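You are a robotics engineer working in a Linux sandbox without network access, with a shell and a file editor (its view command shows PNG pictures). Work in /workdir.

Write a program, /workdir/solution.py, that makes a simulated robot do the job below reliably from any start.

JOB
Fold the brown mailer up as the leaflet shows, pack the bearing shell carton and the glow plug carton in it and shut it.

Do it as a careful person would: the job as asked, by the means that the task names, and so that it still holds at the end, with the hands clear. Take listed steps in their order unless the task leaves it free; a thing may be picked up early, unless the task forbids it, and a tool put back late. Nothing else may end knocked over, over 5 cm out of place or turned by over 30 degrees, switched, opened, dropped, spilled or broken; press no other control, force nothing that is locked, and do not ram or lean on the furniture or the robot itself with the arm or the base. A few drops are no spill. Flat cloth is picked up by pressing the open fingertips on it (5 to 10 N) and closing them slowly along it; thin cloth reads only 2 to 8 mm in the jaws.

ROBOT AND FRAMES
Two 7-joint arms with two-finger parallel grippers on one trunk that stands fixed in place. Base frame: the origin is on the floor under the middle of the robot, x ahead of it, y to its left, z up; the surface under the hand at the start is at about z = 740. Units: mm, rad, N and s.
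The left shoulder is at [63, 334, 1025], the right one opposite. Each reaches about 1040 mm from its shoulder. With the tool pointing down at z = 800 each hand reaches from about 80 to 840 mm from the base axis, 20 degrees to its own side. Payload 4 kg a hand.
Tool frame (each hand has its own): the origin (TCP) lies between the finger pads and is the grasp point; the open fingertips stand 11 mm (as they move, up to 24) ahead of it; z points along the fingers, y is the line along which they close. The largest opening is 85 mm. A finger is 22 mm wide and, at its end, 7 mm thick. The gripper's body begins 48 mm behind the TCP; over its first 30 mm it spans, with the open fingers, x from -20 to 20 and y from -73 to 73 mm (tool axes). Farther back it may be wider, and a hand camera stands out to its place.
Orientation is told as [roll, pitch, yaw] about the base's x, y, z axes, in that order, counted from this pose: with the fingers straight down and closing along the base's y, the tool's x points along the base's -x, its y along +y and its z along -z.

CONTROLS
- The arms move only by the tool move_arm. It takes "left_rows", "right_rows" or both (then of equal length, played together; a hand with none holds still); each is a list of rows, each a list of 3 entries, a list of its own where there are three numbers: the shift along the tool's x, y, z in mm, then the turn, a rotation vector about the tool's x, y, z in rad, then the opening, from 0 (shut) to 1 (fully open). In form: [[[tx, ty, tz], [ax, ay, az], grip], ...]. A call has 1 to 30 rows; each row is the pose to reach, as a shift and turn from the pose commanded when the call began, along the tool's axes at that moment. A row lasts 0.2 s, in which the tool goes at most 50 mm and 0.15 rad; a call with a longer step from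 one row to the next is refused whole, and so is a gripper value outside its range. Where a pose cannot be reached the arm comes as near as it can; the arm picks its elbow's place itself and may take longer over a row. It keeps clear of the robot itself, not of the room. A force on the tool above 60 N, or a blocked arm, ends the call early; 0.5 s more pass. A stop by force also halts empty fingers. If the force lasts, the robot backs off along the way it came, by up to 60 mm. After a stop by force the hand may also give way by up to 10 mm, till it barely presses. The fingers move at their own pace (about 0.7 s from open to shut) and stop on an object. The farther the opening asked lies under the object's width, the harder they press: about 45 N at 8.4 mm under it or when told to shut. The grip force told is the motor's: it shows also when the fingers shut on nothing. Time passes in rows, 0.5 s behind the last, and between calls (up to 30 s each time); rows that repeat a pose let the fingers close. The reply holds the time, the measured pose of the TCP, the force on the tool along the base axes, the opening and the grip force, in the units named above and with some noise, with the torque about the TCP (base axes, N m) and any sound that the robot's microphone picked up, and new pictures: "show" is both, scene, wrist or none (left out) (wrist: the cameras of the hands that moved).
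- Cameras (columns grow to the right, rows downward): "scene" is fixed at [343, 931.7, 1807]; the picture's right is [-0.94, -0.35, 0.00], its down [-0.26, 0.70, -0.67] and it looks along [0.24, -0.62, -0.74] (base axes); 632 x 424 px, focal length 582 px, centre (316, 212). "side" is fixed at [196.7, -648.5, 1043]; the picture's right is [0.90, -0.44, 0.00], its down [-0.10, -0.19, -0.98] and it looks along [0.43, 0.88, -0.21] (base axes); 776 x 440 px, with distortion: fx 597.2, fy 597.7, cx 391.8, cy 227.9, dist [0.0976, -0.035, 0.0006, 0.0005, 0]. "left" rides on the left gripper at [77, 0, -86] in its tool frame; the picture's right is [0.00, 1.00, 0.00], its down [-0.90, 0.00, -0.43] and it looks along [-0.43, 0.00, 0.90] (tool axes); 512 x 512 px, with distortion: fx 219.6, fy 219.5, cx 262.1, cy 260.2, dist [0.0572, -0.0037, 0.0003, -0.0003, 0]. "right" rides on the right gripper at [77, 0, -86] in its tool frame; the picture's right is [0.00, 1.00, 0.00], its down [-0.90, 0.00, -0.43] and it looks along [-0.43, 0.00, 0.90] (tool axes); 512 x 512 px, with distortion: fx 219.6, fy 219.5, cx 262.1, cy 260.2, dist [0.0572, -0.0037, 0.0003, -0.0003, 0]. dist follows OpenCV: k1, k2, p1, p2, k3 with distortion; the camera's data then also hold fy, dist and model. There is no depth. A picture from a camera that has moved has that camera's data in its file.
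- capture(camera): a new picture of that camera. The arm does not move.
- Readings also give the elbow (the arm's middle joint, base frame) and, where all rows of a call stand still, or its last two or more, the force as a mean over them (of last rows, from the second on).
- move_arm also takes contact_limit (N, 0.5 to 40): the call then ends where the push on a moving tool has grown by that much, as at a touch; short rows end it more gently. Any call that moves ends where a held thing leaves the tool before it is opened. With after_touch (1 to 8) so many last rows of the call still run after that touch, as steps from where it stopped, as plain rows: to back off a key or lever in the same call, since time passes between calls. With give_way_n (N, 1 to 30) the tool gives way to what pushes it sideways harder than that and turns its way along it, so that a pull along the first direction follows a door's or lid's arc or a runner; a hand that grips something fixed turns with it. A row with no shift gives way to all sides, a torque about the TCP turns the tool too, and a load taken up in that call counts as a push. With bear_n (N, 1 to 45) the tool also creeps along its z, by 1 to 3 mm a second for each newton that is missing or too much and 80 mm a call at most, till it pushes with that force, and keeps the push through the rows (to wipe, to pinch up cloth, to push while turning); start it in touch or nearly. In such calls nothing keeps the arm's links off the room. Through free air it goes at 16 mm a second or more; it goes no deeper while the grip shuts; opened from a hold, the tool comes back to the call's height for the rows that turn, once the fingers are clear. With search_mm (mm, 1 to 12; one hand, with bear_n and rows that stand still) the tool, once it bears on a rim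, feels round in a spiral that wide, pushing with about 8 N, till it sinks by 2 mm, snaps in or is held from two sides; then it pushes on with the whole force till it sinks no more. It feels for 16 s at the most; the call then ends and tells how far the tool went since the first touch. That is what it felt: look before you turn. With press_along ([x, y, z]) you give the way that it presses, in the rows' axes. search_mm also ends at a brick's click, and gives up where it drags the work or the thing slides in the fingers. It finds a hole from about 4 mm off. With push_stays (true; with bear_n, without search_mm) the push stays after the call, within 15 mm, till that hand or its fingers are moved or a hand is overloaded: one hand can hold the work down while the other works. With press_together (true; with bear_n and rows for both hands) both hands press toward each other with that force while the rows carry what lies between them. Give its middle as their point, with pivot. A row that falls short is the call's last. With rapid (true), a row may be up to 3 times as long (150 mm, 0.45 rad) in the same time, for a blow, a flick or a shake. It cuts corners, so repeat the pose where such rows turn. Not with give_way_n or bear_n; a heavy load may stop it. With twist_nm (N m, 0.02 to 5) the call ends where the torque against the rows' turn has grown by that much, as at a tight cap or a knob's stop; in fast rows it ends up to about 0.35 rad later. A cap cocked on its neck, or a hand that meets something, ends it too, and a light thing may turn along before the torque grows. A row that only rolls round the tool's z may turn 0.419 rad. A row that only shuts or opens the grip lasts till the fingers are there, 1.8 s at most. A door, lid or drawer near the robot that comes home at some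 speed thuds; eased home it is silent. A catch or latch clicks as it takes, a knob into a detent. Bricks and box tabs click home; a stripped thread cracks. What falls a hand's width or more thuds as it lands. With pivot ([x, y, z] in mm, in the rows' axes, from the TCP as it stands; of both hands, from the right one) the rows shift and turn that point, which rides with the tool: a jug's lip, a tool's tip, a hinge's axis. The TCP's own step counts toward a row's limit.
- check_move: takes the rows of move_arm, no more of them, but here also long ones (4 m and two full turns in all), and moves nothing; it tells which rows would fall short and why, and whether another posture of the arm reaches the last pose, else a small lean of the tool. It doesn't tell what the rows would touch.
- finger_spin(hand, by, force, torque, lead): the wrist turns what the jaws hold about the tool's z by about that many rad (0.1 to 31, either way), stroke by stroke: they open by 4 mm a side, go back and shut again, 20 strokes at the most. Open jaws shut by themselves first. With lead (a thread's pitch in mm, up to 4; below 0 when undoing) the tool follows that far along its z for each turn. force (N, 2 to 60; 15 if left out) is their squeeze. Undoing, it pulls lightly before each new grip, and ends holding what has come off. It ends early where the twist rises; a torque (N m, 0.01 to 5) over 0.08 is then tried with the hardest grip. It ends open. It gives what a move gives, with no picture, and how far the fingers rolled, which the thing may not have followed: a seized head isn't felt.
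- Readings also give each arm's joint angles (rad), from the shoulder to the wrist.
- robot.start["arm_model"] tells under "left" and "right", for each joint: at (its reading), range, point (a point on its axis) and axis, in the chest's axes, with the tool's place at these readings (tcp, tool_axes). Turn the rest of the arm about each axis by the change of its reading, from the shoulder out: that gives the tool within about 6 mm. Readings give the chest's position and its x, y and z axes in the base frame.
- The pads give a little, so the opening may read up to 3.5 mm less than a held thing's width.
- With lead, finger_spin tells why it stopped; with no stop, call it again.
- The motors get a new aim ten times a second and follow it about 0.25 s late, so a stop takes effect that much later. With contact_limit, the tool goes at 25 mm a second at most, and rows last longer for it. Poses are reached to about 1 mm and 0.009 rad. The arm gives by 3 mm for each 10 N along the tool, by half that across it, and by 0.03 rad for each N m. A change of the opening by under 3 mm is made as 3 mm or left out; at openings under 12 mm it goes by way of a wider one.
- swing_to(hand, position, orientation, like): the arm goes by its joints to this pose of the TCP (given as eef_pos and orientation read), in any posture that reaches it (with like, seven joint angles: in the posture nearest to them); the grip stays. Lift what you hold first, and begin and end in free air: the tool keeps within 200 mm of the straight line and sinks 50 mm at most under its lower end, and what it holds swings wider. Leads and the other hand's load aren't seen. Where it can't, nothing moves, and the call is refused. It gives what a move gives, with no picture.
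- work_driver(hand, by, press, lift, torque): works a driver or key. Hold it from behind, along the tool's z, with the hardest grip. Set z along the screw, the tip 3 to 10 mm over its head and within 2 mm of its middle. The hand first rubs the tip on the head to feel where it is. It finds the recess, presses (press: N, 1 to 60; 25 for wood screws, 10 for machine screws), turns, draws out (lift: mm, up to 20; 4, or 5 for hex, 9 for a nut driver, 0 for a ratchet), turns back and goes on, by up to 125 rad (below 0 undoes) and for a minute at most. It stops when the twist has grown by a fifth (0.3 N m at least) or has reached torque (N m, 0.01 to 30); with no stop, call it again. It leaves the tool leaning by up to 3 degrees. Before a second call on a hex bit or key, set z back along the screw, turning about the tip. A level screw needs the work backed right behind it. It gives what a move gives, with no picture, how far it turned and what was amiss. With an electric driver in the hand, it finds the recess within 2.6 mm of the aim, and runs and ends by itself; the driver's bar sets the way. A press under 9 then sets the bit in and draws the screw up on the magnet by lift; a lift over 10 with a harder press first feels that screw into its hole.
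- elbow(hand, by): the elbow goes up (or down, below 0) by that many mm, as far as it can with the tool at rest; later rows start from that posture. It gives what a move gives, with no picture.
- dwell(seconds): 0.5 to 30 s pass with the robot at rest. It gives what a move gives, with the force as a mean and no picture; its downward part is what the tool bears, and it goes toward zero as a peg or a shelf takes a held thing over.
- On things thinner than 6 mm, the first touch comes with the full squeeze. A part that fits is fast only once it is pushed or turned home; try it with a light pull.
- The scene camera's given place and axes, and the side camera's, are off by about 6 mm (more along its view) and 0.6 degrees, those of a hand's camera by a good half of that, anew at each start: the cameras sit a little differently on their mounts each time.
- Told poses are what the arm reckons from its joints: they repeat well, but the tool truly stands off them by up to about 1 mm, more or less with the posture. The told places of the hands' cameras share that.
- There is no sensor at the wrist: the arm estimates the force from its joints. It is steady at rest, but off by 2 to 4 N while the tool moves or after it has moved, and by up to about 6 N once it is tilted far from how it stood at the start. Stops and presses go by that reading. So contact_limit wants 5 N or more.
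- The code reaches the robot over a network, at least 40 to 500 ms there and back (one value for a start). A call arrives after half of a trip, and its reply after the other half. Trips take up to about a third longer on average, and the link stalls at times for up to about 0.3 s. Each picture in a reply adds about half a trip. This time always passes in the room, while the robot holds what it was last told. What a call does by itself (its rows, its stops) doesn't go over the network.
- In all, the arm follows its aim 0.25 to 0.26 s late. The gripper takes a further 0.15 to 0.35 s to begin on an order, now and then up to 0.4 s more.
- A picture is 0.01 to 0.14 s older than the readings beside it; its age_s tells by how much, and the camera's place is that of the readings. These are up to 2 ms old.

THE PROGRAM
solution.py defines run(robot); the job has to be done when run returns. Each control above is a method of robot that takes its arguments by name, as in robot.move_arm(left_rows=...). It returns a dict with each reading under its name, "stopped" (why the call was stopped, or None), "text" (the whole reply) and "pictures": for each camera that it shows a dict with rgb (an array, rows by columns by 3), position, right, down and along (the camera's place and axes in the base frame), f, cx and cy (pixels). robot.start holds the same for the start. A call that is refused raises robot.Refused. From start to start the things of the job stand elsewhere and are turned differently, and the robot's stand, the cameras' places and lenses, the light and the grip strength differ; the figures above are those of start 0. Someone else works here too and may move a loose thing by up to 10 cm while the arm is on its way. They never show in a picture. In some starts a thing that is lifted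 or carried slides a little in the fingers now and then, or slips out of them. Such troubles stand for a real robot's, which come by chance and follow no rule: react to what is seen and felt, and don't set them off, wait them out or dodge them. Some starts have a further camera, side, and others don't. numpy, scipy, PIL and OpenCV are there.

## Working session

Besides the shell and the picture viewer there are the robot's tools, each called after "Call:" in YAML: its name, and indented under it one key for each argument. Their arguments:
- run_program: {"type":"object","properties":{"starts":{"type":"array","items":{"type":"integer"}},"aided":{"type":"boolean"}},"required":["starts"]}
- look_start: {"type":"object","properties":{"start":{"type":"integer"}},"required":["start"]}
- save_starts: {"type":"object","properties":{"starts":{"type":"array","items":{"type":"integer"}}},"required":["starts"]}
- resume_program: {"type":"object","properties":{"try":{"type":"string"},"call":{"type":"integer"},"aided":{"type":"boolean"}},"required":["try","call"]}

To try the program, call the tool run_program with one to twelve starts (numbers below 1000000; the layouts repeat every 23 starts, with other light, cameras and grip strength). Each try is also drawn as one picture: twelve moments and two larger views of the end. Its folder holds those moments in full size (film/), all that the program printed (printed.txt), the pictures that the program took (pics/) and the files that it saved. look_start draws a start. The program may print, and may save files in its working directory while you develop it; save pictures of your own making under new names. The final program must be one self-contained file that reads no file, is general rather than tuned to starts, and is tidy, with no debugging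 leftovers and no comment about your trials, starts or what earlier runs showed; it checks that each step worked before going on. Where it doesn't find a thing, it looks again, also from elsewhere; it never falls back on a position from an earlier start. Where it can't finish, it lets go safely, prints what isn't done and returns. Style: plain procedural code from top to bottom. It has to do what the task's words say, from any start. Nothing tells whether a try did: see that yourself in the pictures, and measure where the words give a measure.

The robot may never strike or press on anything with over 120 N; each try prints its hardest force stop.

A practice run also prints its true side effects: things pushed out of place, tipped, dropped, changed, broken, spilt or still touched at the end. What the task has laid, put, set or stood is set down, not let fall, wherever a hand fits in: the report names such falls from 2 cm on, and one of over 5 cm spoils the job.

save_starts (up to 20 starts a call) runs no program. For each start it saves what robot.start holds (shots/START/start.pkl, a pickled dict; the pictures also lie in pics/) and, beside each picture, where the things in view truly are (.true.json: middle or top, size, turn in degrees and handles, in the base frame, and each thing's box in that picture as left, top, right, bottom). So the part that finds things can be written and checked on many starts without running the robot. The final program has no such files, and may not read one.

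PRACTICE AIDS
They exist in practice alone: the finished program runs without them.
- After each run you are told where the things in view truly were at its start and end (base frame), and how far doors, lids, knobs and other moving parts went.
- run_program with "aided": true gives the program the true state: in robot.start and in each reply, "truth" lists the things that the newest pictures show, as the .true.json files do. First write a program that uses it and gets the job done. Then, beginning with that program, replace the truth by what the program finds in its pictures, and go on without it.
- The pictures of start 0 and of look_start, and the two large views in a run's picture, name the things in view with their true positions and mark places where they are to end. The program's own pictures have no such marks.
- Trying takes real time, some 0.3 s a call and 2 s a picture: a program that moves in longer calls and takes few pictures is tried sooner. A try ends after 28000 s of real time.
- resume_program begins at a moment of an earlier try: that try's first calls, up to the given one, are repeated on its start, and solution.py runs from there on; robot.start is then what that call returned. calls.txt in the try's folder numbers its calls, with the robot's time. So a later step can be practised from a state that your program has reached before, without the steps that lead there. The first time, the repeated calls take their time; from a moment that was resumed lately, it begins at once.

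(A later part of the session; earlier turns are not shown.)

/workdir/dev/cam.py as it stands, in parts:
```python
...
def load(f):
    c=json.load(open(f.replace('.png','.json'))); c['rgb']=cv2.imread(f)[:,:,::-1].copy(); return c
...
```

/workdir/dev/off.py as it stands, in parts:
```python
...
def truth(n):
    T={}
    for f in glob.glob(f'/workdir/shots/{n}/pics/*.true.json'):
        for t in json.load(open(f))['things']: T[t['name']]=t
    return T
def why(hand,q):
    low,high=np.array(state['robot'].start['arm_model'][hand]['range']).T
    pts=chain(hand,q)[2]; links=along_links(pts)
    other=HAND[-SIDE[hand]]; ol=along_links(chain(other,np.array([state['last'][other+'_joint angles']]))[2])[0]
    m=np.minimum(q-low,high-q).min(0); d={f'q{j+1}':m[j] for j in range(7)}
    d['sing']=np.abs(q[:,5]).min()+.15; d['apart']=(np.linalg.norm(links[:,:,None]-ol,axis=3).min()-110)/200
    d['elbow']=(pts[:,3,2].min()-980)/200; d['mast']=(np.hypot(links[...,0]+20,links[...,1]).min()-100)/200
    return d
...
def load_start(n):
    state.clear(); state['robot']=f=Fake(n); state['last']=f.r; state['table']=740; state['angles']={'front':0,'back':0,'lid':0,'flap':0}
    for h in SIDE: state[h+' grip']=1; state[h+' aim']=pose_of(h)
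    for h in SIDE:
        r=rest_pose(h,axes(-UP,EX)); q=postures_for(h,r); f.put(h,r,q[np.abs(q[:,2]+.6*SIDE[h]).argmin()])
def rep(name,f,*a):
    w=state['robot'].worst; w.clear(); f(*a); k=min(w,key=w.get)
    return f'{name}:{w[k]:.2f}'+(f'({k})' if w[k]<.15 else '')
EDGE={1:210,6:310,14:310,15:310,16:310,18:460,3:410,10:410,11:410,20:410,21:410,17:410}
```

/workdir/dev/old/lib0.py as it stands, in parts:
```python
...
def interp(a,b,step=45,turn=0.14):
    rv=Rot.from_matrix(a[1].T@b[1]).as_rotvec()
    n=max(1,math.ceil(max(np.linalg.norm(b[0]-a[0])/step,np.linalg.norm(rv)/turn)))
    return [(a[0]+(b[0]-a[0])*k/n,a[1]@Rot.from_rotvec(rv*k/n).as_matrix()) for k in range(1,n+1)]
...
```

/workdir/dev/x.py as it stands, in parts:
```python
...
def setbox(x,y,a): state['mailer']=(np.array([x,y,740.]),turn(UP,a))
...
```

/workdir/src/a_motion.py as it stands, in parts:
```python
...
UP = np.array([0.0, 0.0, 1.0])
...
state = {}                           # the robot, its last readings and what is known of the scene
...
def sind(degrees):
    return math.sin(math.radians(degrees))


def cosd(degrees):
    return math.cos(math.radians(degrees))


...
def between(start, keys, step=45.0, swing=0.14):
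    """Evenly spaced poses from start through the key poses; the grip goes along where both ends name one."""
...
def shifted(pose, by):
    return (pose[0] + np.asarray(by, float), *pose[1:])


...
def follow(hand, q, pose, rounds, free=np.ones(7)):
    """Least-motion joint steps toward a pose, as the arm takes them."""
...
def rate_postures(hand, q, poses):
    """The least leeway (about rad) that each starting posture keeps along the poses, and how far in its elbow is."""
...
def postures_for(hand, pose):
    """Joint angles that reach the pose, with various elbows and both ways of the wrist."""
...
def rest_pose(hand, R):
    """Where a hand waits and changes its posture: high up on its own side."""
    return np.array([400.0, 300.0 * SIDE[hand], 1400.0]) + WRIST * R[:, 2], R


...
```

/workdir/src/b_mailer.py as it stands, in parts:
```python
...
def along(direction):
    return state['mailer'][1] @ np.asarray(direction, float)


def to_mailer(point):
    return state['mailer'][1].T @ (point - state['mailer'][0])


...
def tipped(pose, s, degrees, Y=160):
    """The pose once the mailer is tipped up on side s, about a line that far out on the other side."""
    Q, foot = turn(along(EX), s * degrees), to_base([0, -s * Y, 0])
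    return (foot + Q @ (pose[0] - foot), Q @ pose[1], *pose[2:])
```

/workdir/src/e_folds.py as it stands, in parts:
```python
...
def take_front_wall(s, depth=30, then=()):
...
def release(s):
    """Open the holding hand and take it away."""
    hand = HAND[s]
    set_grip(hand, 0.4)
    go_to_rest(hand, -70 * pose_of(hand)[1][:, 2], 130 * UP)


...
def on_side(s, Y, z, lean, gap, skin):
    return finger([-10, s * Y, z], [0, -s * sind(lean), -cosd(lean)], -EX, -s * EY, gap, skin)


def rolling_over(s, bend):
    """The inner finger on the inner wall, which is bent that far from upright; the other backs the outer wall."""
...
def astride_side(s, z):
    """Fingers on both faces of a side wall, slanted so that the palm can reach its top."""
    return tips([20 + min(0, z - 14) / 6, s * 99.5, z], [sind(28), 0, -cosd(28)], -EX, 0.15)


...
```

```bash
cd /workdir && cat dev/x.py dev/e1.py dev/e2.py dev/off.py dev/o1.py dev/cam.py dev/clear.py dev/mont.py dev/top.py; cat mk lg; ls shots runs
```

```text
# ---------------------------------------------------------------- experiment aids
LOG=open('log.txt','w'); T={}; CNT=[0]
def log(*a): print(*a,file=LOG,flush=True)
STD=('t:','left_','right_','chest ','left joints allow','right joints allow')
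class Spy:
    def __init__(s,r): s.r=r; s.start=r.start; s.Refused=r.Refused; s.note(r.start,'start',{'hand':'both'}); CNT[0]=0
    def note(s,r,n,k):
        CNT[0]+=1
        for t in r.get('truth') or []: t['seen']=CNT[0]; T[t['name'].replace('brown mailer ','')]=t
        hs=[h for h in('left','right') if h+'_rows' in k or k.get('hand') in(h,'both') or n=='dwell']
        if hs: state['dev hands']=hs
        txt='|'.join(l for l in r['text'].split('\n') if not l.startswith(STD) and not l.startswith('stops so far'))[:260]
        log(f"#{CNT[0]} {n} t={r.get('t')}",{a:(len(b) if 'rows' in a else np.round(b,2).tolist() if isinstance(b,list) else b) for a,b in k.items() if a not in('position','orientation')},txt)
        if 'out of reach' in txt or 'heard' in txt or 'leant' in txt or 'passed its limit' in txt or 'block' in txt: print('!',CNT[0],txt[:130])
        if n=='swing_to':
            log('rating',state.get('rating'))
            if state.get('rating',1)<.1: print('! rating',CNT[0],k['hand'],round(state['rating'],2))
        for h in hs:
            if 't' in r:
                p=np.array(r[h+'_eef_pos']); R=Rotation.from_euler('xyz',r[h+'_orientation']).as_matrix()@TOOL_DOWN
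                tp=p+R[:,2]*reach_of_tips(min(1,r[h+'_finger_gap']/85)); f=np.array(r[h+'_force'])
                if 'mailer' in state: tp=to_mailer(tp); f=state['mailer'][1].T@f
                log('    ',h[0],'tip',tp.round(1).tolist(),'F',f.round(1).tolist(),'gap',r[h+'_finger_gap'],'q',np.round(r[h+'_joint angles'],2).tolist())
        return r
    def __getattr__(s,n):
        f=getattr(s.r,n)
        return lambda **k: s.note(f(**k),n,k)
def setbox(x,y,a): state['mailer']=(np.array([x,y,740.]),turn(UP,a))
def dev_begin(robot,box=None,**angles):
    state['robot']=Spy(robot); state['last']=robot.start; state['angles']={'front':86,'back':88,'lid':2,'flap':0,**angles}
    for h in SIDE: state[h+' grip']=min(1,robot.start[h+'_finger_gap']/85) if robot.start[h+'_finger_gap']>6 else 0; state[h+' aim']=pose_of(h)
    if box: setbox(*box)
def snap(*cams):
    n=CNT[0]
    for c in cams or ('scene',): state['robot'].capture(camera=c)
    return {k:t for k,t in T.items() if t['seen']>n}
NAMES={'front wall':'front','back wall':'back','lid':'lid','tuck flap':'flap'}
for _s,_n in HAND.items(): NAMES.update({f'{_n} {a}':(b,_s) for a,b in (('front ear',)*2,('back ear',)*2,('outer wall','outer'),('wall top','top'),('inner wall','inner'),('lid wing','wing'))})
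def true_look(*cams):
    t=snap(*cams); m=T['brown mailer']; setbox(*m['centre'][:2],m['yaw']+90)
    for k,v in t.items():
        if k in NAMES: state['angles'][NAMES[k]]=v['now']
def short(k): return ''.join(w[0] for w in k.split())
SAID={}
def say(what,*cams):
    hs=state.get('dev hands',[]); t=snap(*cams); m=t.get('brown mailer'); out=[]
    for k,v in sorted(t.items()):
        if 'now' in v and abs(v['now']-SAID.get(k,0))>1.5: out.append(f"{short(k)}={v['now']:.0f}"); SAID[k]=v['now']
    print(what,f'#{CNT[0]}',' '.join(out),f"| {m['centre'][0]:.0f} {m['centre'][1]:.0f} {m['yaw']+90:.0f} t{m['tilt']}" if m else '',*[f"{h[0]}{force_on(h).round().astype(int).tolist()} g{state['last'][h+'_finger_gap']}" for h in hs])
def carton(n):
    snap(); t=T[n]; return dict(centre=t['centre'][:2],yaw=t['yaw'],size=t['size'])
def run(robot):
    dev_begin(robot,(440,55,0)); state['right aim']=front_grasp(-1,86)[:2]; state['table']=740
    fold_back_wall(); say('back')
    fold_ear(1,1); fold_ear(-1,1); say('ears')
    release(-1); true_look(); take_front_wall(1); move('left',[front_grasp(1)],loaded=True); say('swapped')
    fold_ear(1,-1); fold_ear(-1,-1); say('ears')
    fold_side(-1); say('side')
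    release(1); true_look(); take_front_wall(-1); move('right',[front_grasp(-1)],loaded=True); say('swapped')
    fold_side(1); say('side')
    release(-1); say('done'); true_look()
    pack(carton('bearing shell carton'),-28); true_look()
    pack(carton('glow plug carton'),45); say('packed')
def carton(n):
    snap(); t=T[n]; return dict(centre=t['centre'][:2],yaw=t['yaw'],size=t['size'])
def run(robot):
    dev_begin(robot); state['table']=740; true_look()
    pack(carton('bearing shell carton'),-28); true_look()
    pack(carton('glow plug carton'),45); say('packed'); true_look()
    take_front_wall(1,38); say('held'); true_look()
    crease_flap(-1); say('flap'); true_look()
    fold_wing(-1); say('wing')
    release(1); true_look(); take_front_wall(-1,38); true_look()
    fold_wing(1); say('wing'); release(-1); true_look()
    press_side_wall(-1); say('pressed'); true_look()
    shut_lid(1); go_to_rest('right',25*UP,along([0,-40,100])); say('end')
# offline planner harness: a fake robot that only follows the arm's joints
import pickle,sys,glob,json
src=''.join(open(f).read() for f in sorted(glob.glob('/workdir/src/[a-y]_*.py')))+open('/workdir/dev/x.py').read().replace("open('log.txt','w')","open('/dev/null','w')")
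exec(src)
exec(open('/workdir/dev/clear.py').read())
def say(*a): pass
def truth(n):
    T={}
    for f in glob.glob(f'/workdir/shots/{n}/pics/*.true.json'):
        for t in json.load(open(f))['things']: T[t['name']]=t
    return T
def why(hand,q):
    low,high=np.array(state['robot'].start['arm_model'][hand]['range']).T
    pts=chain(hand,q)[2]; links=along_links(pts)
    other=HAND[-SIDE[hand]]; ol=along_links(chain(other,np.array([state['last'][other+'_joint angles']]))[2])[0]
    m=np.minimum(q-low,high-q).min(0); d={f'q{j+1}':m[j] for j in range(7)}
    d['sing']=np.abs(q[:,5]).min()+.15; d['apart']=(np.linalg.norm(links[:,:,None]-ol,axis=3).min()-110)/200
    d['elbow']=(pts[:,3,2].min()-980)/200; d['mast']=(np.hypot(links[...,0]+20,links[...,1]).min()-100)/200
    return d
class Fake:
    def __init__(s,n):
        s.start=pickle.load(open(f'/workdir/shots/{n}/start.pkl','rb')); s.r=dict(s.start); s.r['stopped']=None; s.r['text']=''; s.worst={}
    def put(s,h,pose,q):
        s.r[h+'_eef_pos']=pose[0]; s.r[h+'_orientation']=Rotation.from_matrix(pose[1]@TOOL_DOWN).as_euler('xyz'); s.r[h+'_joint angles']=q
    def swing_to(s,hand,position,orientation,like):
        s.put(hand,(np.array(position),Rotation.from_euler('xyz',orientation).as_matrix()@TOOL_DOWN),np.array(like)); return s.r
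    def dwell(s,**k): return s.r
    def move_arm(s,**k):
        s.r['stopped']=None
        for h in SIDE:
            if h+'_rows' not in k: continue
            p,R=pose_of(h); q=np.array([s.r[h+'_joint angles']]); tr=[]; err=0
            for t,a,g in k[h+'_rows']:
                pose=(p+R@t,R@Rotation.from_rotvec(a).as_matrix()); q,e,_=follow(h,q,pose,4); tr.append(q[0]); err=max(err,e[0])
            s.put(h,pose,q[0]); s.r[h+'_finger_gap']=max(3,85*g); d=why(h,np.array(tr)); d['miss']=.5-err/3
            for a,b in d.items(): s.worst[h[0]+a]=min(s.worst.get(h[0]+a,9),b)
        if 'contact_limit' in k: s.r['stopped']='touch'
        return s.r
def load_start(n):
    state.clear(); state['robot']=f=Fake(n); state['last']=f.r; state['table']=740; state['angles']={'front':0,'back':0,'lid':0,'flap':0}
    for h in SIDE: state[h+' grip']=1; state[h+' aim']=pose_of(h)
    for h in SIDE:
        r=rest_pose(h,axes(-UP,EX)); q=postures_for(h,r); f.put(h,r,q[np.abs(q[:,2]+.6*SIDE[h]).argmin()])
def rep(name,f,*a):
    w=state['robot'].worst; w.clear(); f(*a); k=min(w,key=w.get)
    return f'{name}:{w[k]:.2f}'+(f'({k})' if w[k]<.15 else '')
EDGE={1:210,6:310,14:310,15:310,16:310,18:460,3:410,10:410,11:410,20:410,21:410,17:410}
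exec(open('dev/off.py').read())
from multiprocessing import Pool
def one(a):
    x0,y0=a; load_start(14); setbox(x0,y0,0); state['angles'].update(front=86); o=[]
    o.append(rep('hold',bring_to,state['mailer'])); o.append(rep('back',fold_back_wall)); state['angles'].update(back=80)
    o+=[rep('be',fold_ear,1,1),rep('fe',fold_ear,-1,1),rep('rel',release,-1),rep('take',take_front_wall,1),rep('be',fold_ear,1,-1),rep('fe',fold_ear,-1,-1),rep('nudge',nudge_back_wall,-1),rep('side',fold_side,-1)]
    release(1); take_front_wall(-1); o.append(rep('side',fold_side,1)); release(-1); state['angles'].update(back=89)
    take_front_wall(1,38); o+=[rep('flap',crease_flap,-1),rep('wing',fold_wing,-1)]; release(1); take_front_wall(-1,38); o.append(rep('wing',fold_wing,1)); release(-1); state['angles'].update(flap=58)
    o+=[rep('pin',press_side_wall,-1),rep('shut',shut_lid,1)]
    return f'{a} '+' '.join(k for k in o if float(k.split(':')[1][:5].strip('('))<.2)
for l in Pool().map(one,[(x,y) for x in (360,410,460,510,540) for y in (0,50)]): print(l)
import numpy as np, json, cv2
def load(f):
    c=json.load(open(f.replace('.png','.json'))); c['rgb']=cv2.imread(f)[:,:,::-1].copy(); return c
def project(c,P):
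    P=np.asarray(P,float)-np.array(c['position']); z=P@np.array(c['along']); x=P@np.array(c['right'])/z; y=P@np.array(c['down'])/z
    if 'dist' in c:
        k1,k2,p1,p2,k3=c['dist']; r=x*x+y*y; s=1+k1*r+k2*r*r+k3*r**3
        x,y=x*s+2*p1*x*y+p2*(r+2*x*x),y*s+p1*(r+2*y*y)+2*p2*x*y
    return np.stack([c['cx']+c['f']*x,c['cy']+c.get('fy',c['f'])*y],-1),z
def ortho(c,o,u,v,ur,vr,s):
    U,V=np.meshgrid(np.arange(ur[0],ur[1],1/s),np.arange(vr[1],vr[0],-1/s))
    P=np.array(o)+U[...,None]*np.array(u)+V[...,None]*np.array(v)
    q,z=project(c,P); q[z<10]=-99
    return cv2.remap(c['rgb'],q[...,0].astype('f4'),q[...,1].astype('f4'),cv2.INTER_CUBIC),q
def boxpts(x,y,d,st=4):
    g=[np.linspace(a,b,max(2,int(abs(b-a)/st)+1)) for a,b in (x,y,d)]
    P=np.stack(np.meshgrid(*g),-1).reshape(-1,3); e=sum((P[:,i]==g[i][0])|(P[:,i]==g[i][-1]) for i in range(3)); return P[e>0]
def gripper(grip):
    w=42.5*grip; tip=reach_of_tips(grip); out={}
    for s in (1,-1):
        P=np.vstack([boxpts((-11,11),(w,w+np.interp(d,[0,38,54],[7,13,25])),(tip-d-2,tip-d),3) for d in range(0,38,2)]); P[:,1]*=s; out['pad%+d'%s]=P
        K=[]
        for d in range(38,100,3):
            z=tip-d; o=np.interp(z,[-76,-65+25*grip,tip-54,tip-38],[61+12*grip,61+12*grip,min(73,w+25),w+13]); 
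            K.append(boxpts((-20,20) if d>50 else (-13,13),(w if z>-48 else 0,o),(z-1,z)))
        P=np.vstack(K); P[:,1]*=s; out['knuckle%+d'%s]=P
    a=np.linspace(0,6.3,60); out['body']=np.vstack([np.c_[45*np.cos(a),45*np.sin(a),a*0+z] for z in range(-80,-300,-5)]+[np.c_[30*np.cos(a),30*np.sin(a),a*0-78]])
    out['box']=boxpts((-52,-20),(-25,25),(-150,-80)); out['cam']=boxpts((45,97),(-17,17),(-118,-72)); out['module']=boxpts((30,75),(-48,48),(-190,-150))
    return out
def clear(pose,angles,grip=None,skip=(),lim=12):
    grip=pose[2] if len(pose)>2 else grip or 0; pl=fold(angles); res=[]
    for part,P in gripper(grip).items():
        Q=(P@pose[1].T+pose[0]-state['mailer'][0])@state['mailer'][1]
        if Q[:,2].min()<(24 if 'pad' not in part else 2): res.append((Q[:,2].min(),part,'table'))
        for name,(par,pt,ax,ol) in PANELS.items():
            R,t=pl[name]; L=(Q-t)@R; L=L[np.abs(L[:,2]-1.5)<lim+2]
            if not len(L): continue
            o=np.array(ol,float); a=o; b=np.roll(o,-1,0); e=b-a; v=L[:,None,:2]-a
            tt=np.clip((v*e).sum(2)/(e*e).sum(1),0,1); dd=np.linalg.norm(v-tt[...,None]*e,axis=2).min(1)
            cr=((a[:,1]>L[:,None,1])!=(b[:,1]>L[:,None,1]))&(L[:,None,0]<a[:,0]+(L[:,None,1]-a[:,1])*e[:,0]/(e[:,1]+1e-9))
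            dd[cr.sum(1)%2==1]=0; d=np.hypot(dd,np.maximum(0,np.abs(L[:,2]-1.5)-1.5)).min()
            if d<lim: res.append((d,part,name if isinstance(name,str) else name[0]+'%+d'%name[1]))
    return ' '.join(f'{p}/{n}={d:.0f}' for d,p,n in sorted(res,key=lambda r:r[0]) if not any(k in n for k in skip))
import sys
from PIL import Image
# usage: mont.py out cols scale [crop=l,t,r,b] [rot=180] files...
out=sys.argv[1]; cols=int(sys.argv[2]); sc=float(sys.argv[3]); fs=[];crop=None;rot=0
for a in sys.argv[4:]:
    if a.startswith('crop='): crop=tuple(map(int,a[5:].split(',')))
    elif a.startswith('rot='): rot=int(a[4:])
    else:
        im=Image.open(a).convert('RGB')
        if crop: im=im.crop(crop)
        if rot: im=im.rotate(rot,expand=True)
        fs.append(im.resize((int(im.width*sc),int(im.height*sc)),Image.LANCZOS))
W=max(i.width for i in fs);H=max(i.height for i in fs)
M=Image.new('RGB',(W*cols,H*((len(fs)+cols-1)//cols)))
for k,i in enumerate(fs): M.paste(i,((k%cols)*W,(k//cols)*H))
M.save(out)
import sys; sys.path.insert(0,'dev')
from cam import *
ims=[]
for n in sys.argv[1:]:
    c=load(f'shots/{n}/pics/000_scene.png'); s=.3
    im,q=ortho(c,[0,0,740],[0,-1,0],[1,0,0],(-850,650),(150,1100),s); im=im.copy()
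    for y in (520,0,-290): X=int((850-y)*s); im[::3,X]=(255,255,0)
    for x in (400,600,800): Y=int((1100-x)*s); im[Y,::3]=(0,255,255)
    cv2.putText(im,n,(3,14),0,.5,(255,255,255),1); ims.append(im)
rows=[np.hstack(ims[i:i+3]) for i in range(0,len(ims),3)]
cv2.imwrite('pics/a.png',np.vstack(rows)[:,:,::-1])
#!/bin/bash
cd /workdir; cat src/[a-y]_*.py dev/x.py "$@" > solution.py && python -m py_compile solution.py && echo ok
#!/bin/bash
# lg run from to
python - "$@" <<'P'
import sys,re,glob
f=sorted(glob.glob(f'/workdir/runs/{sys.argv[1]}*/log.txt'))[0]; a=int(sys.argv[2]); b=int(sys.argv[3]); on=False; out=''
for l in open(f):
    l=l.rstrip()
    if l.startswith('#'):
        n=int(l[1:].split()[0]); on=a<=n<=b and 'capture' not in l
        if on:
            l=re.sub(r"'press_along': \[[^\]]*\]|'like': \[[^\]]*\]|move_arm |t=\S+ |['{}]|_rows|the force on the tool changed.*",'',l); out+='\n'+l[:150]
    elif on: out+=' '+(l.strip() if len(sys.argv)>4 else re.sub(r' q \[.*','',l.strip()))
print(out)
P
runs:
003_start1
004_start8
005_start8
006_start6
007_start6
008_start6
009_start6
010_start6
011_start6
012_start6
013_start6
014_start13
014_start4
015_start14
015_start16
015_start37
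016_start14
017_start14
018_start14
018_start16
018_start37
018_start6
019_start14
020_start14
021_start14
022_start14
023_start14
024_start14
025_start14
026_start14
027_start14
028_start14
029_start14
030_start14
031_start14
032_start14
033_start14
034_start14
035_start14
036_start14
037_start14
038_start14
039_start14
040_start14

shots:
0
1
10
11
12
13
14
15
16
17
18
19
2
20
21
22
3
4
5
6
7
8
9
```

View /workdir/start0/pics/000_scene.png

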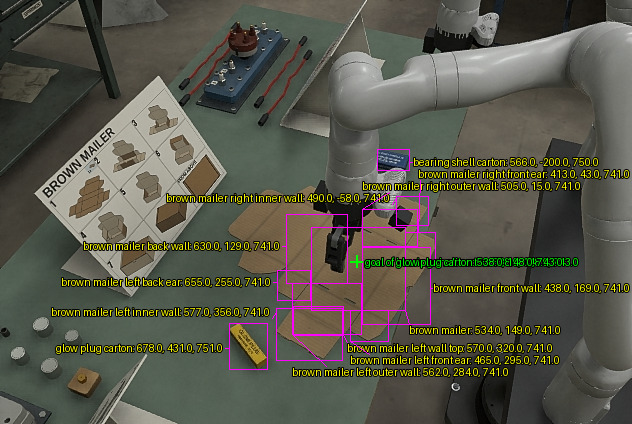

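```bash
cd /workdir && cat > dev/lay.py <<'E'
exec(open('dev/off.py').read())
for n in range(23):
    t=truth(n); m=t['brown mailer']; setbox(*m['centre'][:2],m['yaw']+90)
    s=pickle.load(open(f'shots/{n}/start.pkl','rb'))
    o=f"{n:2d} e{EDGE.get(n,360)} m({m['centre'][0]:.0f},{m['centre'][1]:.0f},{m['yaw']+90:.0f})"
    for k in('bearing shell carton','glow plug carton'):
        if k in t:
            c=t[k]; q=to_mailer(np.array(c['centre'])); o+=f" {k[0]}({c['centre'][0]:.0f},{c['centre'][1]:.0f},{c['yaw']:.0f}) rel({q[0]:.0f},{q[1]:.0f}) {c['size']}"
    o+=' '+''.join(k[0:2] for k in s['pictures'])+' L'+str(np.round(s['left_eef_pos']).astype(int).tolist())+' R'+str(np.round(s['right_eef_pos']).astype(int).tolist())+str(np.round(s['chest position']).astype(int).tolist())
    print(o)
print(list(truth(0)))
print(json.dumps(truth(0)['glow plug carton'])); print(json.dumps(truth(0)['brown mailer']));print(json.dumps(truth(0)['brown mailer back wall']))
E
python dev/lay.py; python dev/top.py 0 1 2 3 4 5 6 7 8 9 10 11
```

```text
 0 e360 m(534,149,-12) b(566,-200,-178) rel(104,-335) [105.0, 52.0, 20.0] g(678,431,149) rel(82,306) [100.0, 24.0, 22.0] scrilesi L[508, 350, 1056] R[449, -99, 1082][0, 0, 1025]
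 1 e210 m(387,31,25) b(319,-261,-154) rel(-185,-236) [105.0, 52.0, 20.0] g(509,471,-15) rel(297,347) [100.0, 24.0, 22.0] scrilesi L[554, 294, 987] R[525, -139, 1026][0, 0, 1025]
 2 e360 m(544,88,-29) b(482,-281,-147) rel(125,-353) [105.0, 52.0, 20.0] g(452,353,-159) rel(-209,187) [100.0, 24.0, 22.0] scrilesi L[484, 249, 1001] R[528, -128, 1000][0, 0, 1025]
 3 e410 m(572,106,30) b(605,-296,-143) rel(-172,-365) [105.0, 52.0, 20.0] g(546,415,64) rel(132,281) [100.0, 24.0, 22.0] scrilesi L[477, 259, 1041] R[454, -71, 1054][0, 0, 1025]
 4 e360 m(552,109,33) b(495,-314,-60) rel(-278,-324) [105.0, 52.0, 20.0] g(513,418,145) rel(136,280) [100.0, 24.0, 22.0] scrilesi L[465, 281, 1080] R[372, -53, 1061][0, 0, 1025]
 5 e360 m(560,118,-3) b(449,-257,-26) rel(-91,-380) [105.0, 52.0, 20.0] g(500,448,158) rel(-77,326) [100.0, 24.0, 22.0] scrilesi L[487, 399, 990] R[537, -84, 981][0, 0, 1025]
 6 e310 m(501,14,-14) b(423,-357,4) rel(14,-379) [105.0, 52.0, 20.0] g(567,432,-157) rel(-37,422) [100.0, 24.0, 22.0] scrilesi L[496, 222, 1024] R[440, -134, 1044][0, 0, 1025]
 7 e360 m(537,107,-26) b(526,-247,153) rel(145,-323) [105.0, 52.0, 20.0] g(447,359,-69) rel(-191,187) [100.0, 24.0, 22.0] scrilesi L[479, 256, 1073] R[521, -155, 1035][0, 0, 1025]
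 8 e360 m(567,106,0) b(465,-208,-160) rel(-102,-314) [105.0, 52.0, 20.0] g(691,356,164) rel(124,250) [100.0, 24.0, 22.0] scrilesi L[471, 353, 1039] R[528, -128, 984][0, 0, 1025]
 9 e360 m(535,105,-29) b(496,-244,-8) rel(135,-324) [105.0, 52.0, 20.0] g(464,488,-60) rel(-248,301) [100.0, 24.0, 22.0] scrilesi L[430, 332, 1057] R[374, -44, 1080][0, 0, 1025]
10 e410 m(594,78,23) b(563,-290,91) rel(-172,-327) [105.0, 52.0, 20.0] g(704,404,176) rel(229,257) [100.0, 24.0, 22.0] scrilesi L[462, 286, 1047] R[515, -175, 1004][0, 0, 1025]
11 e410 m(573,189,15) b(569,-195,168) rel(-103,-370) [105.0, 52.0, 20.0] g(525,531,-108) rel(42,343) [100.0, 24.0, 22.0] scrilesi L[472, 371, 1036] R[537, -80, 986][0, 0, 1025]
12 e360 m(552,163,-21) b(506,-135,-40) rel(64,-295) [105.0, 52.0, 20.0] g(487,469,12) rel(-170,262) [100.0, 24.0, 22.0] scrilesi L[501, 377, 1072] R[453, -78, 1081][0, 0, 1025]
13 e360 m(579,-84,73) b(516,-343,107) rel(-266,-15) [105.0, 52.0, 20.0] g(469,231,174) rel(269,197) [100.0, 24.0, 22.0] scrilesi L[520, 157, 1003] R[440, -318, 1053][0, 0, 1025]
14 e310 m(458,59,9) b(620,-166,-162) rel(125,-248) [105.0, 52.0, 20.0] g(434,416,26) rel(32,356) [100.0, 24.0, 22.0] scrilesi L[466, 280, 1061] R[516, -170, 1008][0, 0, 1025]
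15 e310 m(497,112,6) b(493,-226,52) rel(-39,-336) [105.0, 52.0, 20.0] g(629,357,-79) rel(157,230) [100.0, 24.0, 22.0] scrilesi L[500, 379, 1073] R[451, -89, 1063][0, 0, 1025]
16 e310 m(460,72,7) b(412,-279,-42) rel(-90,-343) [105.0, 52.0, 20.0] g(649,287,33) rel(214,190) [100.0, 24.0, 22.0] scrilesi L[479, 255, 1059] R[504, -201, 1018][0, 0, 1025]
17 e410 m(567,77,6) b(594,-267,-85) rel(-9,-345) [105.0, 52.0, 20.0] g(606,370,-15) rel(69,287) [100.0, 24.0, 22.0] scrilesi L[484, 246, 1069] R[528, -128, 1010][0, 0, 1025]
18 e460 m(610,66,-14) b(649,-337,25) rel(135,-382) [105.0, 52.0, 20.0] g(542,367,15) rel(-139,276) [100.0, 24.0, 22.0] scrilesi L[497, 220, 1063] R[526, -137, 1029][0, 0, 1025]
19 e360 m(523,75,-29) b(470,-321,-22) rel(146,-372) [105.0, 52.0, 20.0] g(514,409,-140) rel(-170,288) [100.0, 24.0, 22.0] scrilesi L[482, 252, 1067] R[514, -179, 1011][0, 0, 1025]
20 e410 m(584,103,33) b(541,-338,-45) rel(-276,-346) [105.0, 52.0, 20.0] g(572,455,-56) rel(182,302) [100.0, 24.0, 22.0] scrilesi L[442, 316, 1049] R[513, -177, 1041][0, 0, 1025]
21 e410 m(570,5,25) b(600,-304,155) rel(-103,-293) [105.0, 52.0, 20.0] g(588,439,-52) rel(200,386) [100.0, 24.0, 22.0] scrilesi L[498, 217, 999] R[505, -200, 1027][0, 0, 1025]
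22 e360 m(533,76,23) b(492,-254,110) rel(-167,-288) [105.0, 52.0, 20.0] g(567,427,12) rel(168,310) [100.0, 24.0, 22.0] scrilesi L[461, 288, 1042] R[446, -113, 1037][0, 0, 1025]
['brown mailer', 'bearing shell carton', 'brown mailer inside', 'glow plug carton', 'brown mailer left wall top', 'brown mailer left inner wall', 'brown mailer left front ear', 'brown mailer left outer wall', 'brown mailer right inner wall', 'brown mailer right wall top', 'brown mailer left back ear', 'brown mailer right outer wall', 'brown mailer front wall', 'brown mailer right front ear', 'brown mailer right back ear', 'brown mailer back wall']
{"name": "glow plug carton", "centre": [678.0, 431.0, 751.0], "size": [100.0, 24.0, 22.0], "yaw": 149.0, "tilt": 0, "foot_top_z": [740.0, 762.0], "box": [283, 265, 323, 310]}
{"name": "brown mailer", "centre": [534.0, 149.0, 741.0], "size": [206.0, 128.0, 3.0], "yaw": -102.0, "tilt": 0, "foot_top_z": [740.0, 743.0], "box": [83, 162, 214, 259]}
{"name": "brown mailer back wall", "centre": [630.0, 129.0, 741.0], "moves": "turns", "axis": [-0.21, -0.98, 0.0], "pivot": [596.0, 136.0, 741.0], "now": -0.0, "shut_open": [90.0, 0.0], "box": [95, 238, 205, 288]}
```

View /workdir/pics/a.png

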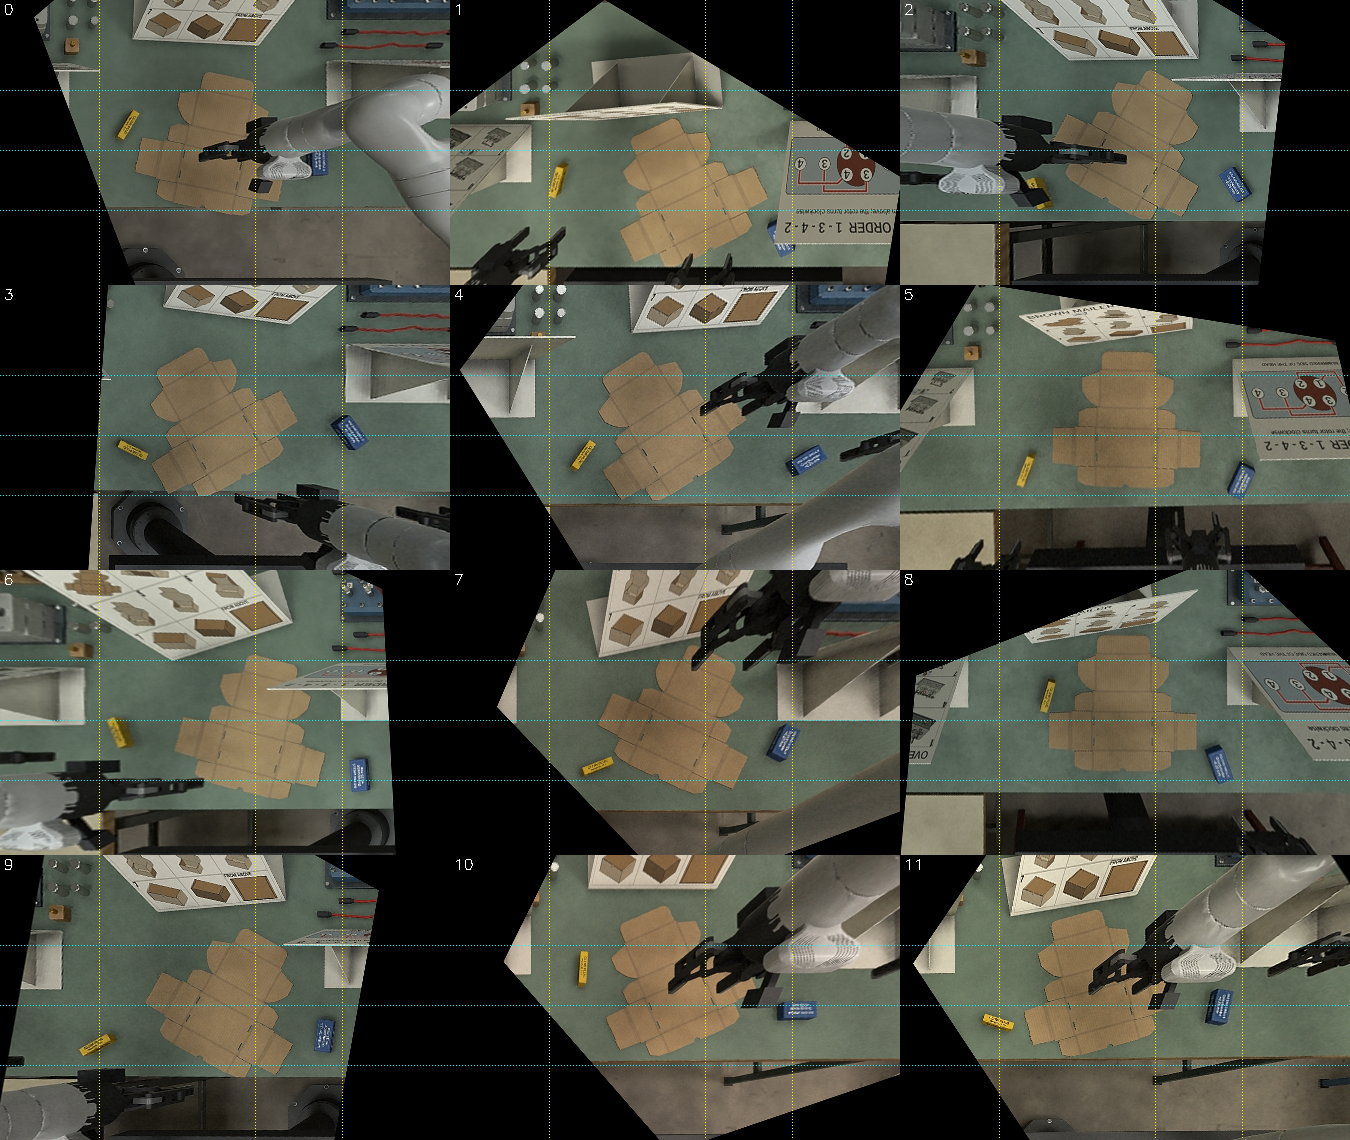

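```bash
cd /workdir && cat > dev/o2.py <<'E'
exec(open('dev/off.py').read())
from multiprocessing import Pool
def best(hand,keys):
    rest=rest_pose(hand,keys[0][1]); q=postures_for(hand,rest); ps=between(rest,keys,30,.1)
    lw,_=rate_postures(hand,q,ps); q=q[[lw.argmax()]]; tr=[]; worst=(9,)
    for i,p in enumerate(ps):
        q,e,_=follow(hand,q,p,3); d=why(hand,q); d['miss']=.6-e[0]/3; k=min(d,key=d.get)
        if d[k]<worst[0]: worst=(round(d[k],2),k,f'{i}/{len(ps)}')
    return worst
def sidekeys(s):
    hook = tipped(on_side(s, 225, -26, 55, 0, 7), s, 10)
    beside = shifted(hook, along([0, s * 45, 10]))
    rising = [on_side(s, 103 + 122 * cosd(a), 1.5 + 122 * sind(a), np.interp(a, [20, 90], [45, 30]), np.interp(a, [30, 85], [0, 55]), 7) for a in np.linspace(24, 102, 27)]
    rolling = [rolling_over(s, bend) for bend in np.linspace(35, 176, 40)]
    return [shifted(beside, 150 * UP), beside, hook, *rising[::6], *rolling[::6], astride_side(s, 12)]
def one(a):
    x0,y0,yaw=a; load_start(14); setbox(x0,y0,yaw); state['angles'].update(front=86,back=80); o=[]
    take_front_wall(1); k=sidekeys(-1); o.append(best('right',k)); o.append(best('right',k[:-1]))
    return f'{a} {o}'
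if __name__=='__main__':
  for l in Pool().map(one,[(x,y,a) for x in (380,460) for y in (-100,0,100,200) for a in (-25,0,25)]): print(l.replace('np.float64',''))
E
time python dev/o2.py; python - <<'E'
import pickle
s=pickle.load(open('/workdir/shots/14/start.pkl','rb')); print(s['arm_model']['right']['range']); print(s['arm_model']['right']['point'])
E
```

```text
(380, -100, -25) [((-0.13), 'q4', '25/46'), ((-0.13), 'q4', '25/41')]
(380, -100, 0) [((-0.05), 'q4', '43/44'), ((0.25), 'q4', '31/39')]
(380, -100, 25) [((0.04), 'q4', '44/45'), ((0.29), 'q6', '13/40')]
(380, 0, -25) [((-0.35), 'q4', '20/44'), ((-0.35), 'q4', '20/39')]
(380, 0, 0) [((0.16), 'q4', '41/42'), ((0.26), 'q4', '21/37')]
(380, 0, 25) [((0.19), 'q4', '42/43'), ((0.32), 'q6', '0/38')]
(380, 100, -25) [((-4.38), 'miss', '18/43'), ((-4.38), 'miss', '18/38')]
(380, 100, 0) [((0.04), 'mast', '39/40'), ((0.23), 'q4', '16/35')]
(380, 100, 25) [((0.22), 'sing', '40/42'), ((0.34), 'q6', '0/37')]
(380, 200, -25) [((-0.44), 'q4', '16/43'), ((-0.44), 'q4', '16/38')]
(380, 200, 0) [((0.22), 'sing', '13/39'), ((0.22), 'q4', '12/34')]
(380, 200, 25) [((0.27), 'sing', '40/41'), ((0.36), 'apart', '35/36')]
(460, -100, -25) [((0.08), 'q4', '21/44'), ((0.08), 'q4', '21/39')]
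(460, -100, 0) [((0.16), 'q4', '43/44'), ((0.36), 'apart', '38/39')]
(460, -100, 25) [((0.18), 'q6', '14/46'), ((0.18), 'q6', '14/41')]
(460, 0, -25) [((-0.08), 'q4', '18/42'), ((-0.08), 'q4', '18/37')]
(460, 0, 0) [((0.23), 'sing', '40/42'), ((0.36), 'apart', '36/37')]
(460, 0, 25) [((0.18), 'sing', '42/44'), ((0.3), 'q6', '12/39')]
(460, 100, -25) [((-0.21), 'q4', '14/41'), ((-0.21), 'q4', '14/36')]
(460, 100, 0) [((0.31), 'sing', '39/40'), ((0.36), 'apart', '34/35')]
(460, 100, 25) [((0.18), 'sing', '42/43'), ((0.33), 'q6', '0/38')]
(460, 200, -25) [((-0.17), 'q4', '14/41'), ((-0.17), 'q4', '14/36')]
(460, 200, 0) [((0.18), 'mast', '38/39'), ((0.36), 'apart', '33/34')]
(460, 200, 25) [((0.32), 'apart', '42/43'), ((0.35), 'q6', '0/38')]
[[-3.05433, 3.05433], [-2.19911, 2.19911], [-3.05433, 3.05433], [0.03491, 2.53073], [-3.05433, 3.05433], [-2.04204, 2.04204], [-3.05433, 3.05433]]
[[60.0, -330.0, -128.4], [59.6, -335.4, 0.0], [166.7, -350.5, 180.5], [271.3, -354.2, 363.2], [432.8, -230.7, 316.9], [516.4, -170.4, 292.3], [516.1, -170.4, 124.9]]
real	0m13.547s
user	0m24.558s
sys	0m0.216s
```

```bash
cd /workdir && cat > dev/o1.py <<'E'
exec(open('dev/off.py').read())
from multiprocessing import Pool
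def one(a):
    x0,y0,b=a; load_start(14); setbox(x0,y0,-b); state['angles'].update(front=86); o=[]
    o.append(rep('hold',bring_to,state['mailer'])); o.append(rep('back',fold_back_wall)); state['angles'].update(back=80)
    o+=[rep('beL',fold_ear,1,1),rep('feL',fold_ear,-1,1),rep('rel',release,-1)]; setbox(x0,y0,b)
    o+=[rep('take',take_front_wall,1),rep('beR',fold_ear,1,-1),rep('feR',fold_ear,-1,-1),rep('nudge',nudge_back_wall,-1),rep('sideR',fold_side,-1)]
    release(1); setbox(x0,y0,-b); take_front_wall(-1); o.append(rep('sideL',fold_side,1)); release(-1); state['angles'].update(back=89)
    setbox(x0,y0,b); take_front_wall(1,38); o+=[rep('flap',crease_flap,-1),rep('wingR',fold_wing,-1)]; release(1); setbox(x0,y0,-b); take_front_wall(-1,38); o.append(rep('wingL',fold_wing,1)); release(-1); state['angles'].update(flap=58)
    o+=[rep('pin',press_side_wall,-1),rep('shut',shut_lid,1)]
    return f'{a} '+' '.join(k for k in o if float(k.split(':')[1][:5].strip('('))<.2)
for l in Pool().map(one,[(x,y,b) for x in (380,420,470,510) for y in (0,40) for b in (0,12)]): print(l)
E
time python dev/o1.py
```

```text
(380, 0, 0) back:-0.06(lq6) beL:0.01(lq4) feL:0.02(lq4) beR:0.01(rq4) feR:0.02(rq4) sideR:-0.22(rq5) sideL:-0.22(lq5) flap:-0.01(rq4)
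(380, 0, 12) back:0.12(rq4) beL:0.18 beR:0.18 sideR:-0.09(rq5) sideL:-0.09(lq5)
(380, 40, 0) back:-0.08(lq6) beL:-0.01(lq4) feL:0.04(lq4) beR:0.05(rq4) feR:0.02(rq4) sideR:-0.23(rq5) sideL:-0.21(lq5) flap:-0.04(rq4)
(380, 40, 12) back:0.06(rmast) beL:0.18 beR:0.17 sideR:-0.12(rq5) sideL:-0.10(lq5) shut:0.19
(420, 0, 0) back:-0.08(lq6) beL:0.14(lq4) feL:0.15(lq4) beR:0.14(rq4) feR:0.15(rq4) sideR:-0.30(rq5) sideL:-0.30(lq5) flap:0.11(rq4)
(420, 0, 12) back:0.15 sideR:0.16 sideL:0.16
(420, 40, 0) back:-0.10(lq6) beL:0.12(lq4) feL:0.17 beR:0.12(rq4) feR:0.15(rq4) sideR:-0.09(rmast) sideL:-0.33(lq5) flap:0.09(rq4)
(420, 40, 12) sideR:0.09(rmast) sideL:-0.19(lq5)
(470, 0, 0) back:0.12(lq7) sideR:0.16 sideL:0.16
(470, 0, 12) back:-6.69(lmiss) nudge:-1.69(rq4) sideR:0.01(rq5) sideL:0.01(lq5)
(470, 40, 0) back:0.11(lq7) sideR:-0.16(rq5) sideL:-0.03(lmast)
(470, 40, 12) back:-5.47(lmiss) nudge:-1.75(rq6) sideR:0.18 shut:0.19
(510, 0, 0) back:0.15 sideR:-0.09(rmast) sideL:-0.09(lmast)
(510, 0, 12) back:-18.59(lmiss) nudge:-16.33(rmiss) sideR:0.17 sideL:0.17
(510, 40, 0) back:0.15(lq7) sideR:-0.08(rmast) sideL:0.16
(510, 40, 12) back:-19.97(lmiss) nudge:-13.89(rmiss) sideR:0.13(rmast) sideL:0.16
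real	1m3.076s
user	1m58.227s
sys	0m0.215s
```

```bash
cd /workdir && cat > dev/o3.py <<'E'
exec(open('dev/o2.py').read().split('def one')[0])
def allq(hand,keys):
    rest=rest_pose(hand,keys[0][1]); q=postures_for(hand,rest); ps=between(rest,keys,15,.05); q0=q.copy()
    low,high=np.array(state['robot'].start['arm_model'][hand]['range']).T; Q=[];E=[];P=[]
    for p in ps:
        q,e,pts=follow(hand,q,p,3); Q.append(q);E.append(e);P.append(pts)
    Q=np.array(Q); E=np.array(E); out=[]
    for i in range(len(q0)):
        d=why(hand,Q[:,i]); d['miss']=.6-E[:,i].max()/3; s6=d.pop('sing')-.15; k=min(d,key=d.get); out.append((min(d[k],s6*.7),round(d[k],2),k,round(s6,2),round(q0[i,2],1)))
    out.sort(reverse=True); return [o[1:] for o in out[:2]]
def one(a):
    x0,y0,yaw=a; load_start(14); setbox(x0,y0,yaw); state['angles'].update(front=86,back=80)
    take_front_wall(1); k=sidekeys(-1)
    return f'{a} {allq("right",k)}'
for l in Pool().map(one,[(x,y,a) for x in (380,430,480) for y in (-60,20,100,180) for a in (0,15,30)]): print(l.replace('np.float64','').replace('(','').replace(')',''))
E
time python dev/o3.py
```

```text
380, -60, 0 [0.02, 'q7', 0.03, 0.4, 0.03, 'q4', 0.03, 0.4]
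380, -60, 15 [0.05, 'q4', 0.05, 0.2, 0.05, 'q4', 0.04, 0.2]
380, -60, 30 [0.09, 'q4', 0.29, 0.6, 0.09, 'q4', 0.29, 0.6]
380, 20, 0 [0.21, 'q4', 0.03, 0.6, 0.21, 'q4', 0.02, 0.4]
380, 20, 15 [0.15, 'mast', 0.31, 0.8, 0.15, 'mast', 0.31, 0.8]
380, 20, 30 [0.09, 'apart', 0.45, 0.8, 0.09, 'apart', 0.45, 0.8]
380, 100, 0 [0.04, 'mast', 0.1, -1.0, 0.03, 'mast', 0.1, -0.8]
380, 100, 15 [0.24, 'mast', 0.03, 0.6, 0.05, 'q7', 0.03, 0.6]
380, 100, 30 [0.21, 'q6', 0.35, 0.8, 0.21, 'q6', 0.36, 0.8]
380, 180, 0 [-0.06, 'mast', 0.0, -1.2, -0.09, 'mast', 0.0, -1.0]
380, 180, 15 [0.11, 'mast', 0.16, 0.2, 0.14, 'mast', 0.14, 0.0]
380, 180, 30 [0.11, 'mast', 0.29, 0.8, 0.11, 'mast', 0.29, 0.8]
430, -60, 0 [0.12, 'q4', 0.35, 0.8, 0.12, 'q4', 0.52, 1.0]
430, -60, 15 [0.16, 'q4', 0.23, 0.6, 0.15, 'q4', 0.23, 0.6]
430, -60, 30 [0.13, 'q6', 0.04, 0.2, 0.02, 'q6', 0.36, 0.6]
430, 20, 0 [0.25, 'mast', 0.15, 0.8, 0.08, 'mast', 0.37, 1.0]
430, 20, 15 [0.27, 'q6', 0.37, 0.8, 0.25, 'q7', 0.37, 0.8]
430, 20, 30 [0.12, 'q6', 0.25, 0.6, 0.11, 'q6', 0.26, 0.6]
430, 100, 0 [0.13, 'mast', 0.17, 0.4, 0.17, 'mast', 0.15, 0.2]
430, 100, 15 [0.25, 'mast', 0.22, 0.8, 0.16, 'q7', 0.22, 0.8]
430, 100, 30 [0.13, 'q6', 0.42, 0.8, 0.13, 'q6', 0.42, 0.8]
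430, 180, 0 [0.11, 'q5', 0.23, -0.6, 0.09, 'mast', 0.33, -0.4]
430, 180, 15 [0.17, 'mast', 0.28, 0.6, 0.25, 'mast', 0.22, 0.4]
430, 180, 30 [0.2, 'q6', 0.4, 0.8, 0.2, 'q6', 0.4, 0.8]
480, -60, 0 [0.26, 'q4', 0.38, 0.8, 0.25, 'q6', 0.55, 1.0]
480, -60, 15 [0.17, 'q6', 0.28, 0.6, 0.17, 'q6', 0.28, 0.6]
480, -60, 30 [0.03, 'q6', 0.04, 0.0, 0.03, 'q6', 0.04, 0.0]
480, 20, 0 [0.26, 'mast', 0.41, 1.0, 0.16, 'mast', 0.55, 1.2]
480, 20, 15 [0.21, 'q6', 0.41, 0.8, 0.21, 'q6', 0.41, 0.8]
480, 20, 30 [0.02, 'q6', 0.32, 0.6, 0.02, 'q6', 0.32, 0.6]
480, 100, 0 [0.25, 'mast', 0.27, 0.6, 0.17, 'mast', 0.35, 0.8]
480, 100, 15 [0.24, 'q6', 0.53, 1.0, 0.3, 'q6', 0.33, 0.8]
480, 100, 30 [0.11, 'q6', 0.21, 0.6, 0.11, 'q6', 0.21, 0.6]
480, 180, 0 [0.24, 'mast', 0.37, 0.0, 0.22, 'q5', 0.36, -0.2]
480, 180, 15 [0.31, 'mast', 0.35, 0.6, 0.2, 'mast', 0.46, 0.8]
480, 180, 30 [0.18, 'q6', 0.34, 0.6, 0.23, 'q6', 0.24, 0.4]
real	0m14.516s
user	0m24.650s
sys	0m0.286s
```

```bash
cd /workdir
python dev/mont.py pics/a.png 3 0.9 shots/0/pics/000_left.png shots/0/pics/000_right.png shots/13/pics/000_right.png shots/1/pics/000_left.png shots/1/pics/000_right.png shots/18/pics/000_right.png; cat shots/0/pics/000_left.json; python -c "
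import pickle
s=pickle.load(open('shots/0/start.pkl','rb')); print({k:(v if k!='rgb' else v.shape) for k,v in s['pictures']['left'].items()}); print(list(s))"
```

```text
{"position": [431.5, 349.5, 1142.3], "right": [0.0029, 1.0, 0.0008], "down": [0.9028, -0.0031, 0.4302], "along": [0.4302, -0.0005, -0.9028], "f": 219.6, "cx": 262.1, "cy": 260.2, "fy": 219.5, "dist": [0.0572, -0.0037, 0.0003, -0.0003, 0], "model": "radial", "age_s": 0.025}{'position': array([ 431.5,  349.5, 1142.3]), 'right': array([2.9e-03, 1.0e+00, 8.0e-04]), 'down': array([ 0.9028, -0.0031,  0.4302]), 'along': array([ 4.302e-01, -5.000e-04, -9.028e-01]), 'f': 219.6, 'cx': 262.1, 'cy': 260.2, 'fy': 219.5, 'dist': array([ 0.0572, -0.0037,  0.0003, -0.0003,  0.    ]), 'model': 'radial', 'age_s': 0.025, 'rgb': (512, 512, 3)}
['stopped', 'text', 't', 'left_eef_pos', 'left_orientation', 'left_force', 'left_wrist_torque', 'left_finger_gap', 'left_gripper_force', 'left_joint angles', 'left_elbow', 'right_eef_pos', 'right_orientation', 'right_force', 'right_wrist_torque', 'right_finger_gap', 'right_gripper_force', 'right_joint angles', 'right_elbow', 'chest position', 'chest axes', 'pictures', 'arm_model']
```

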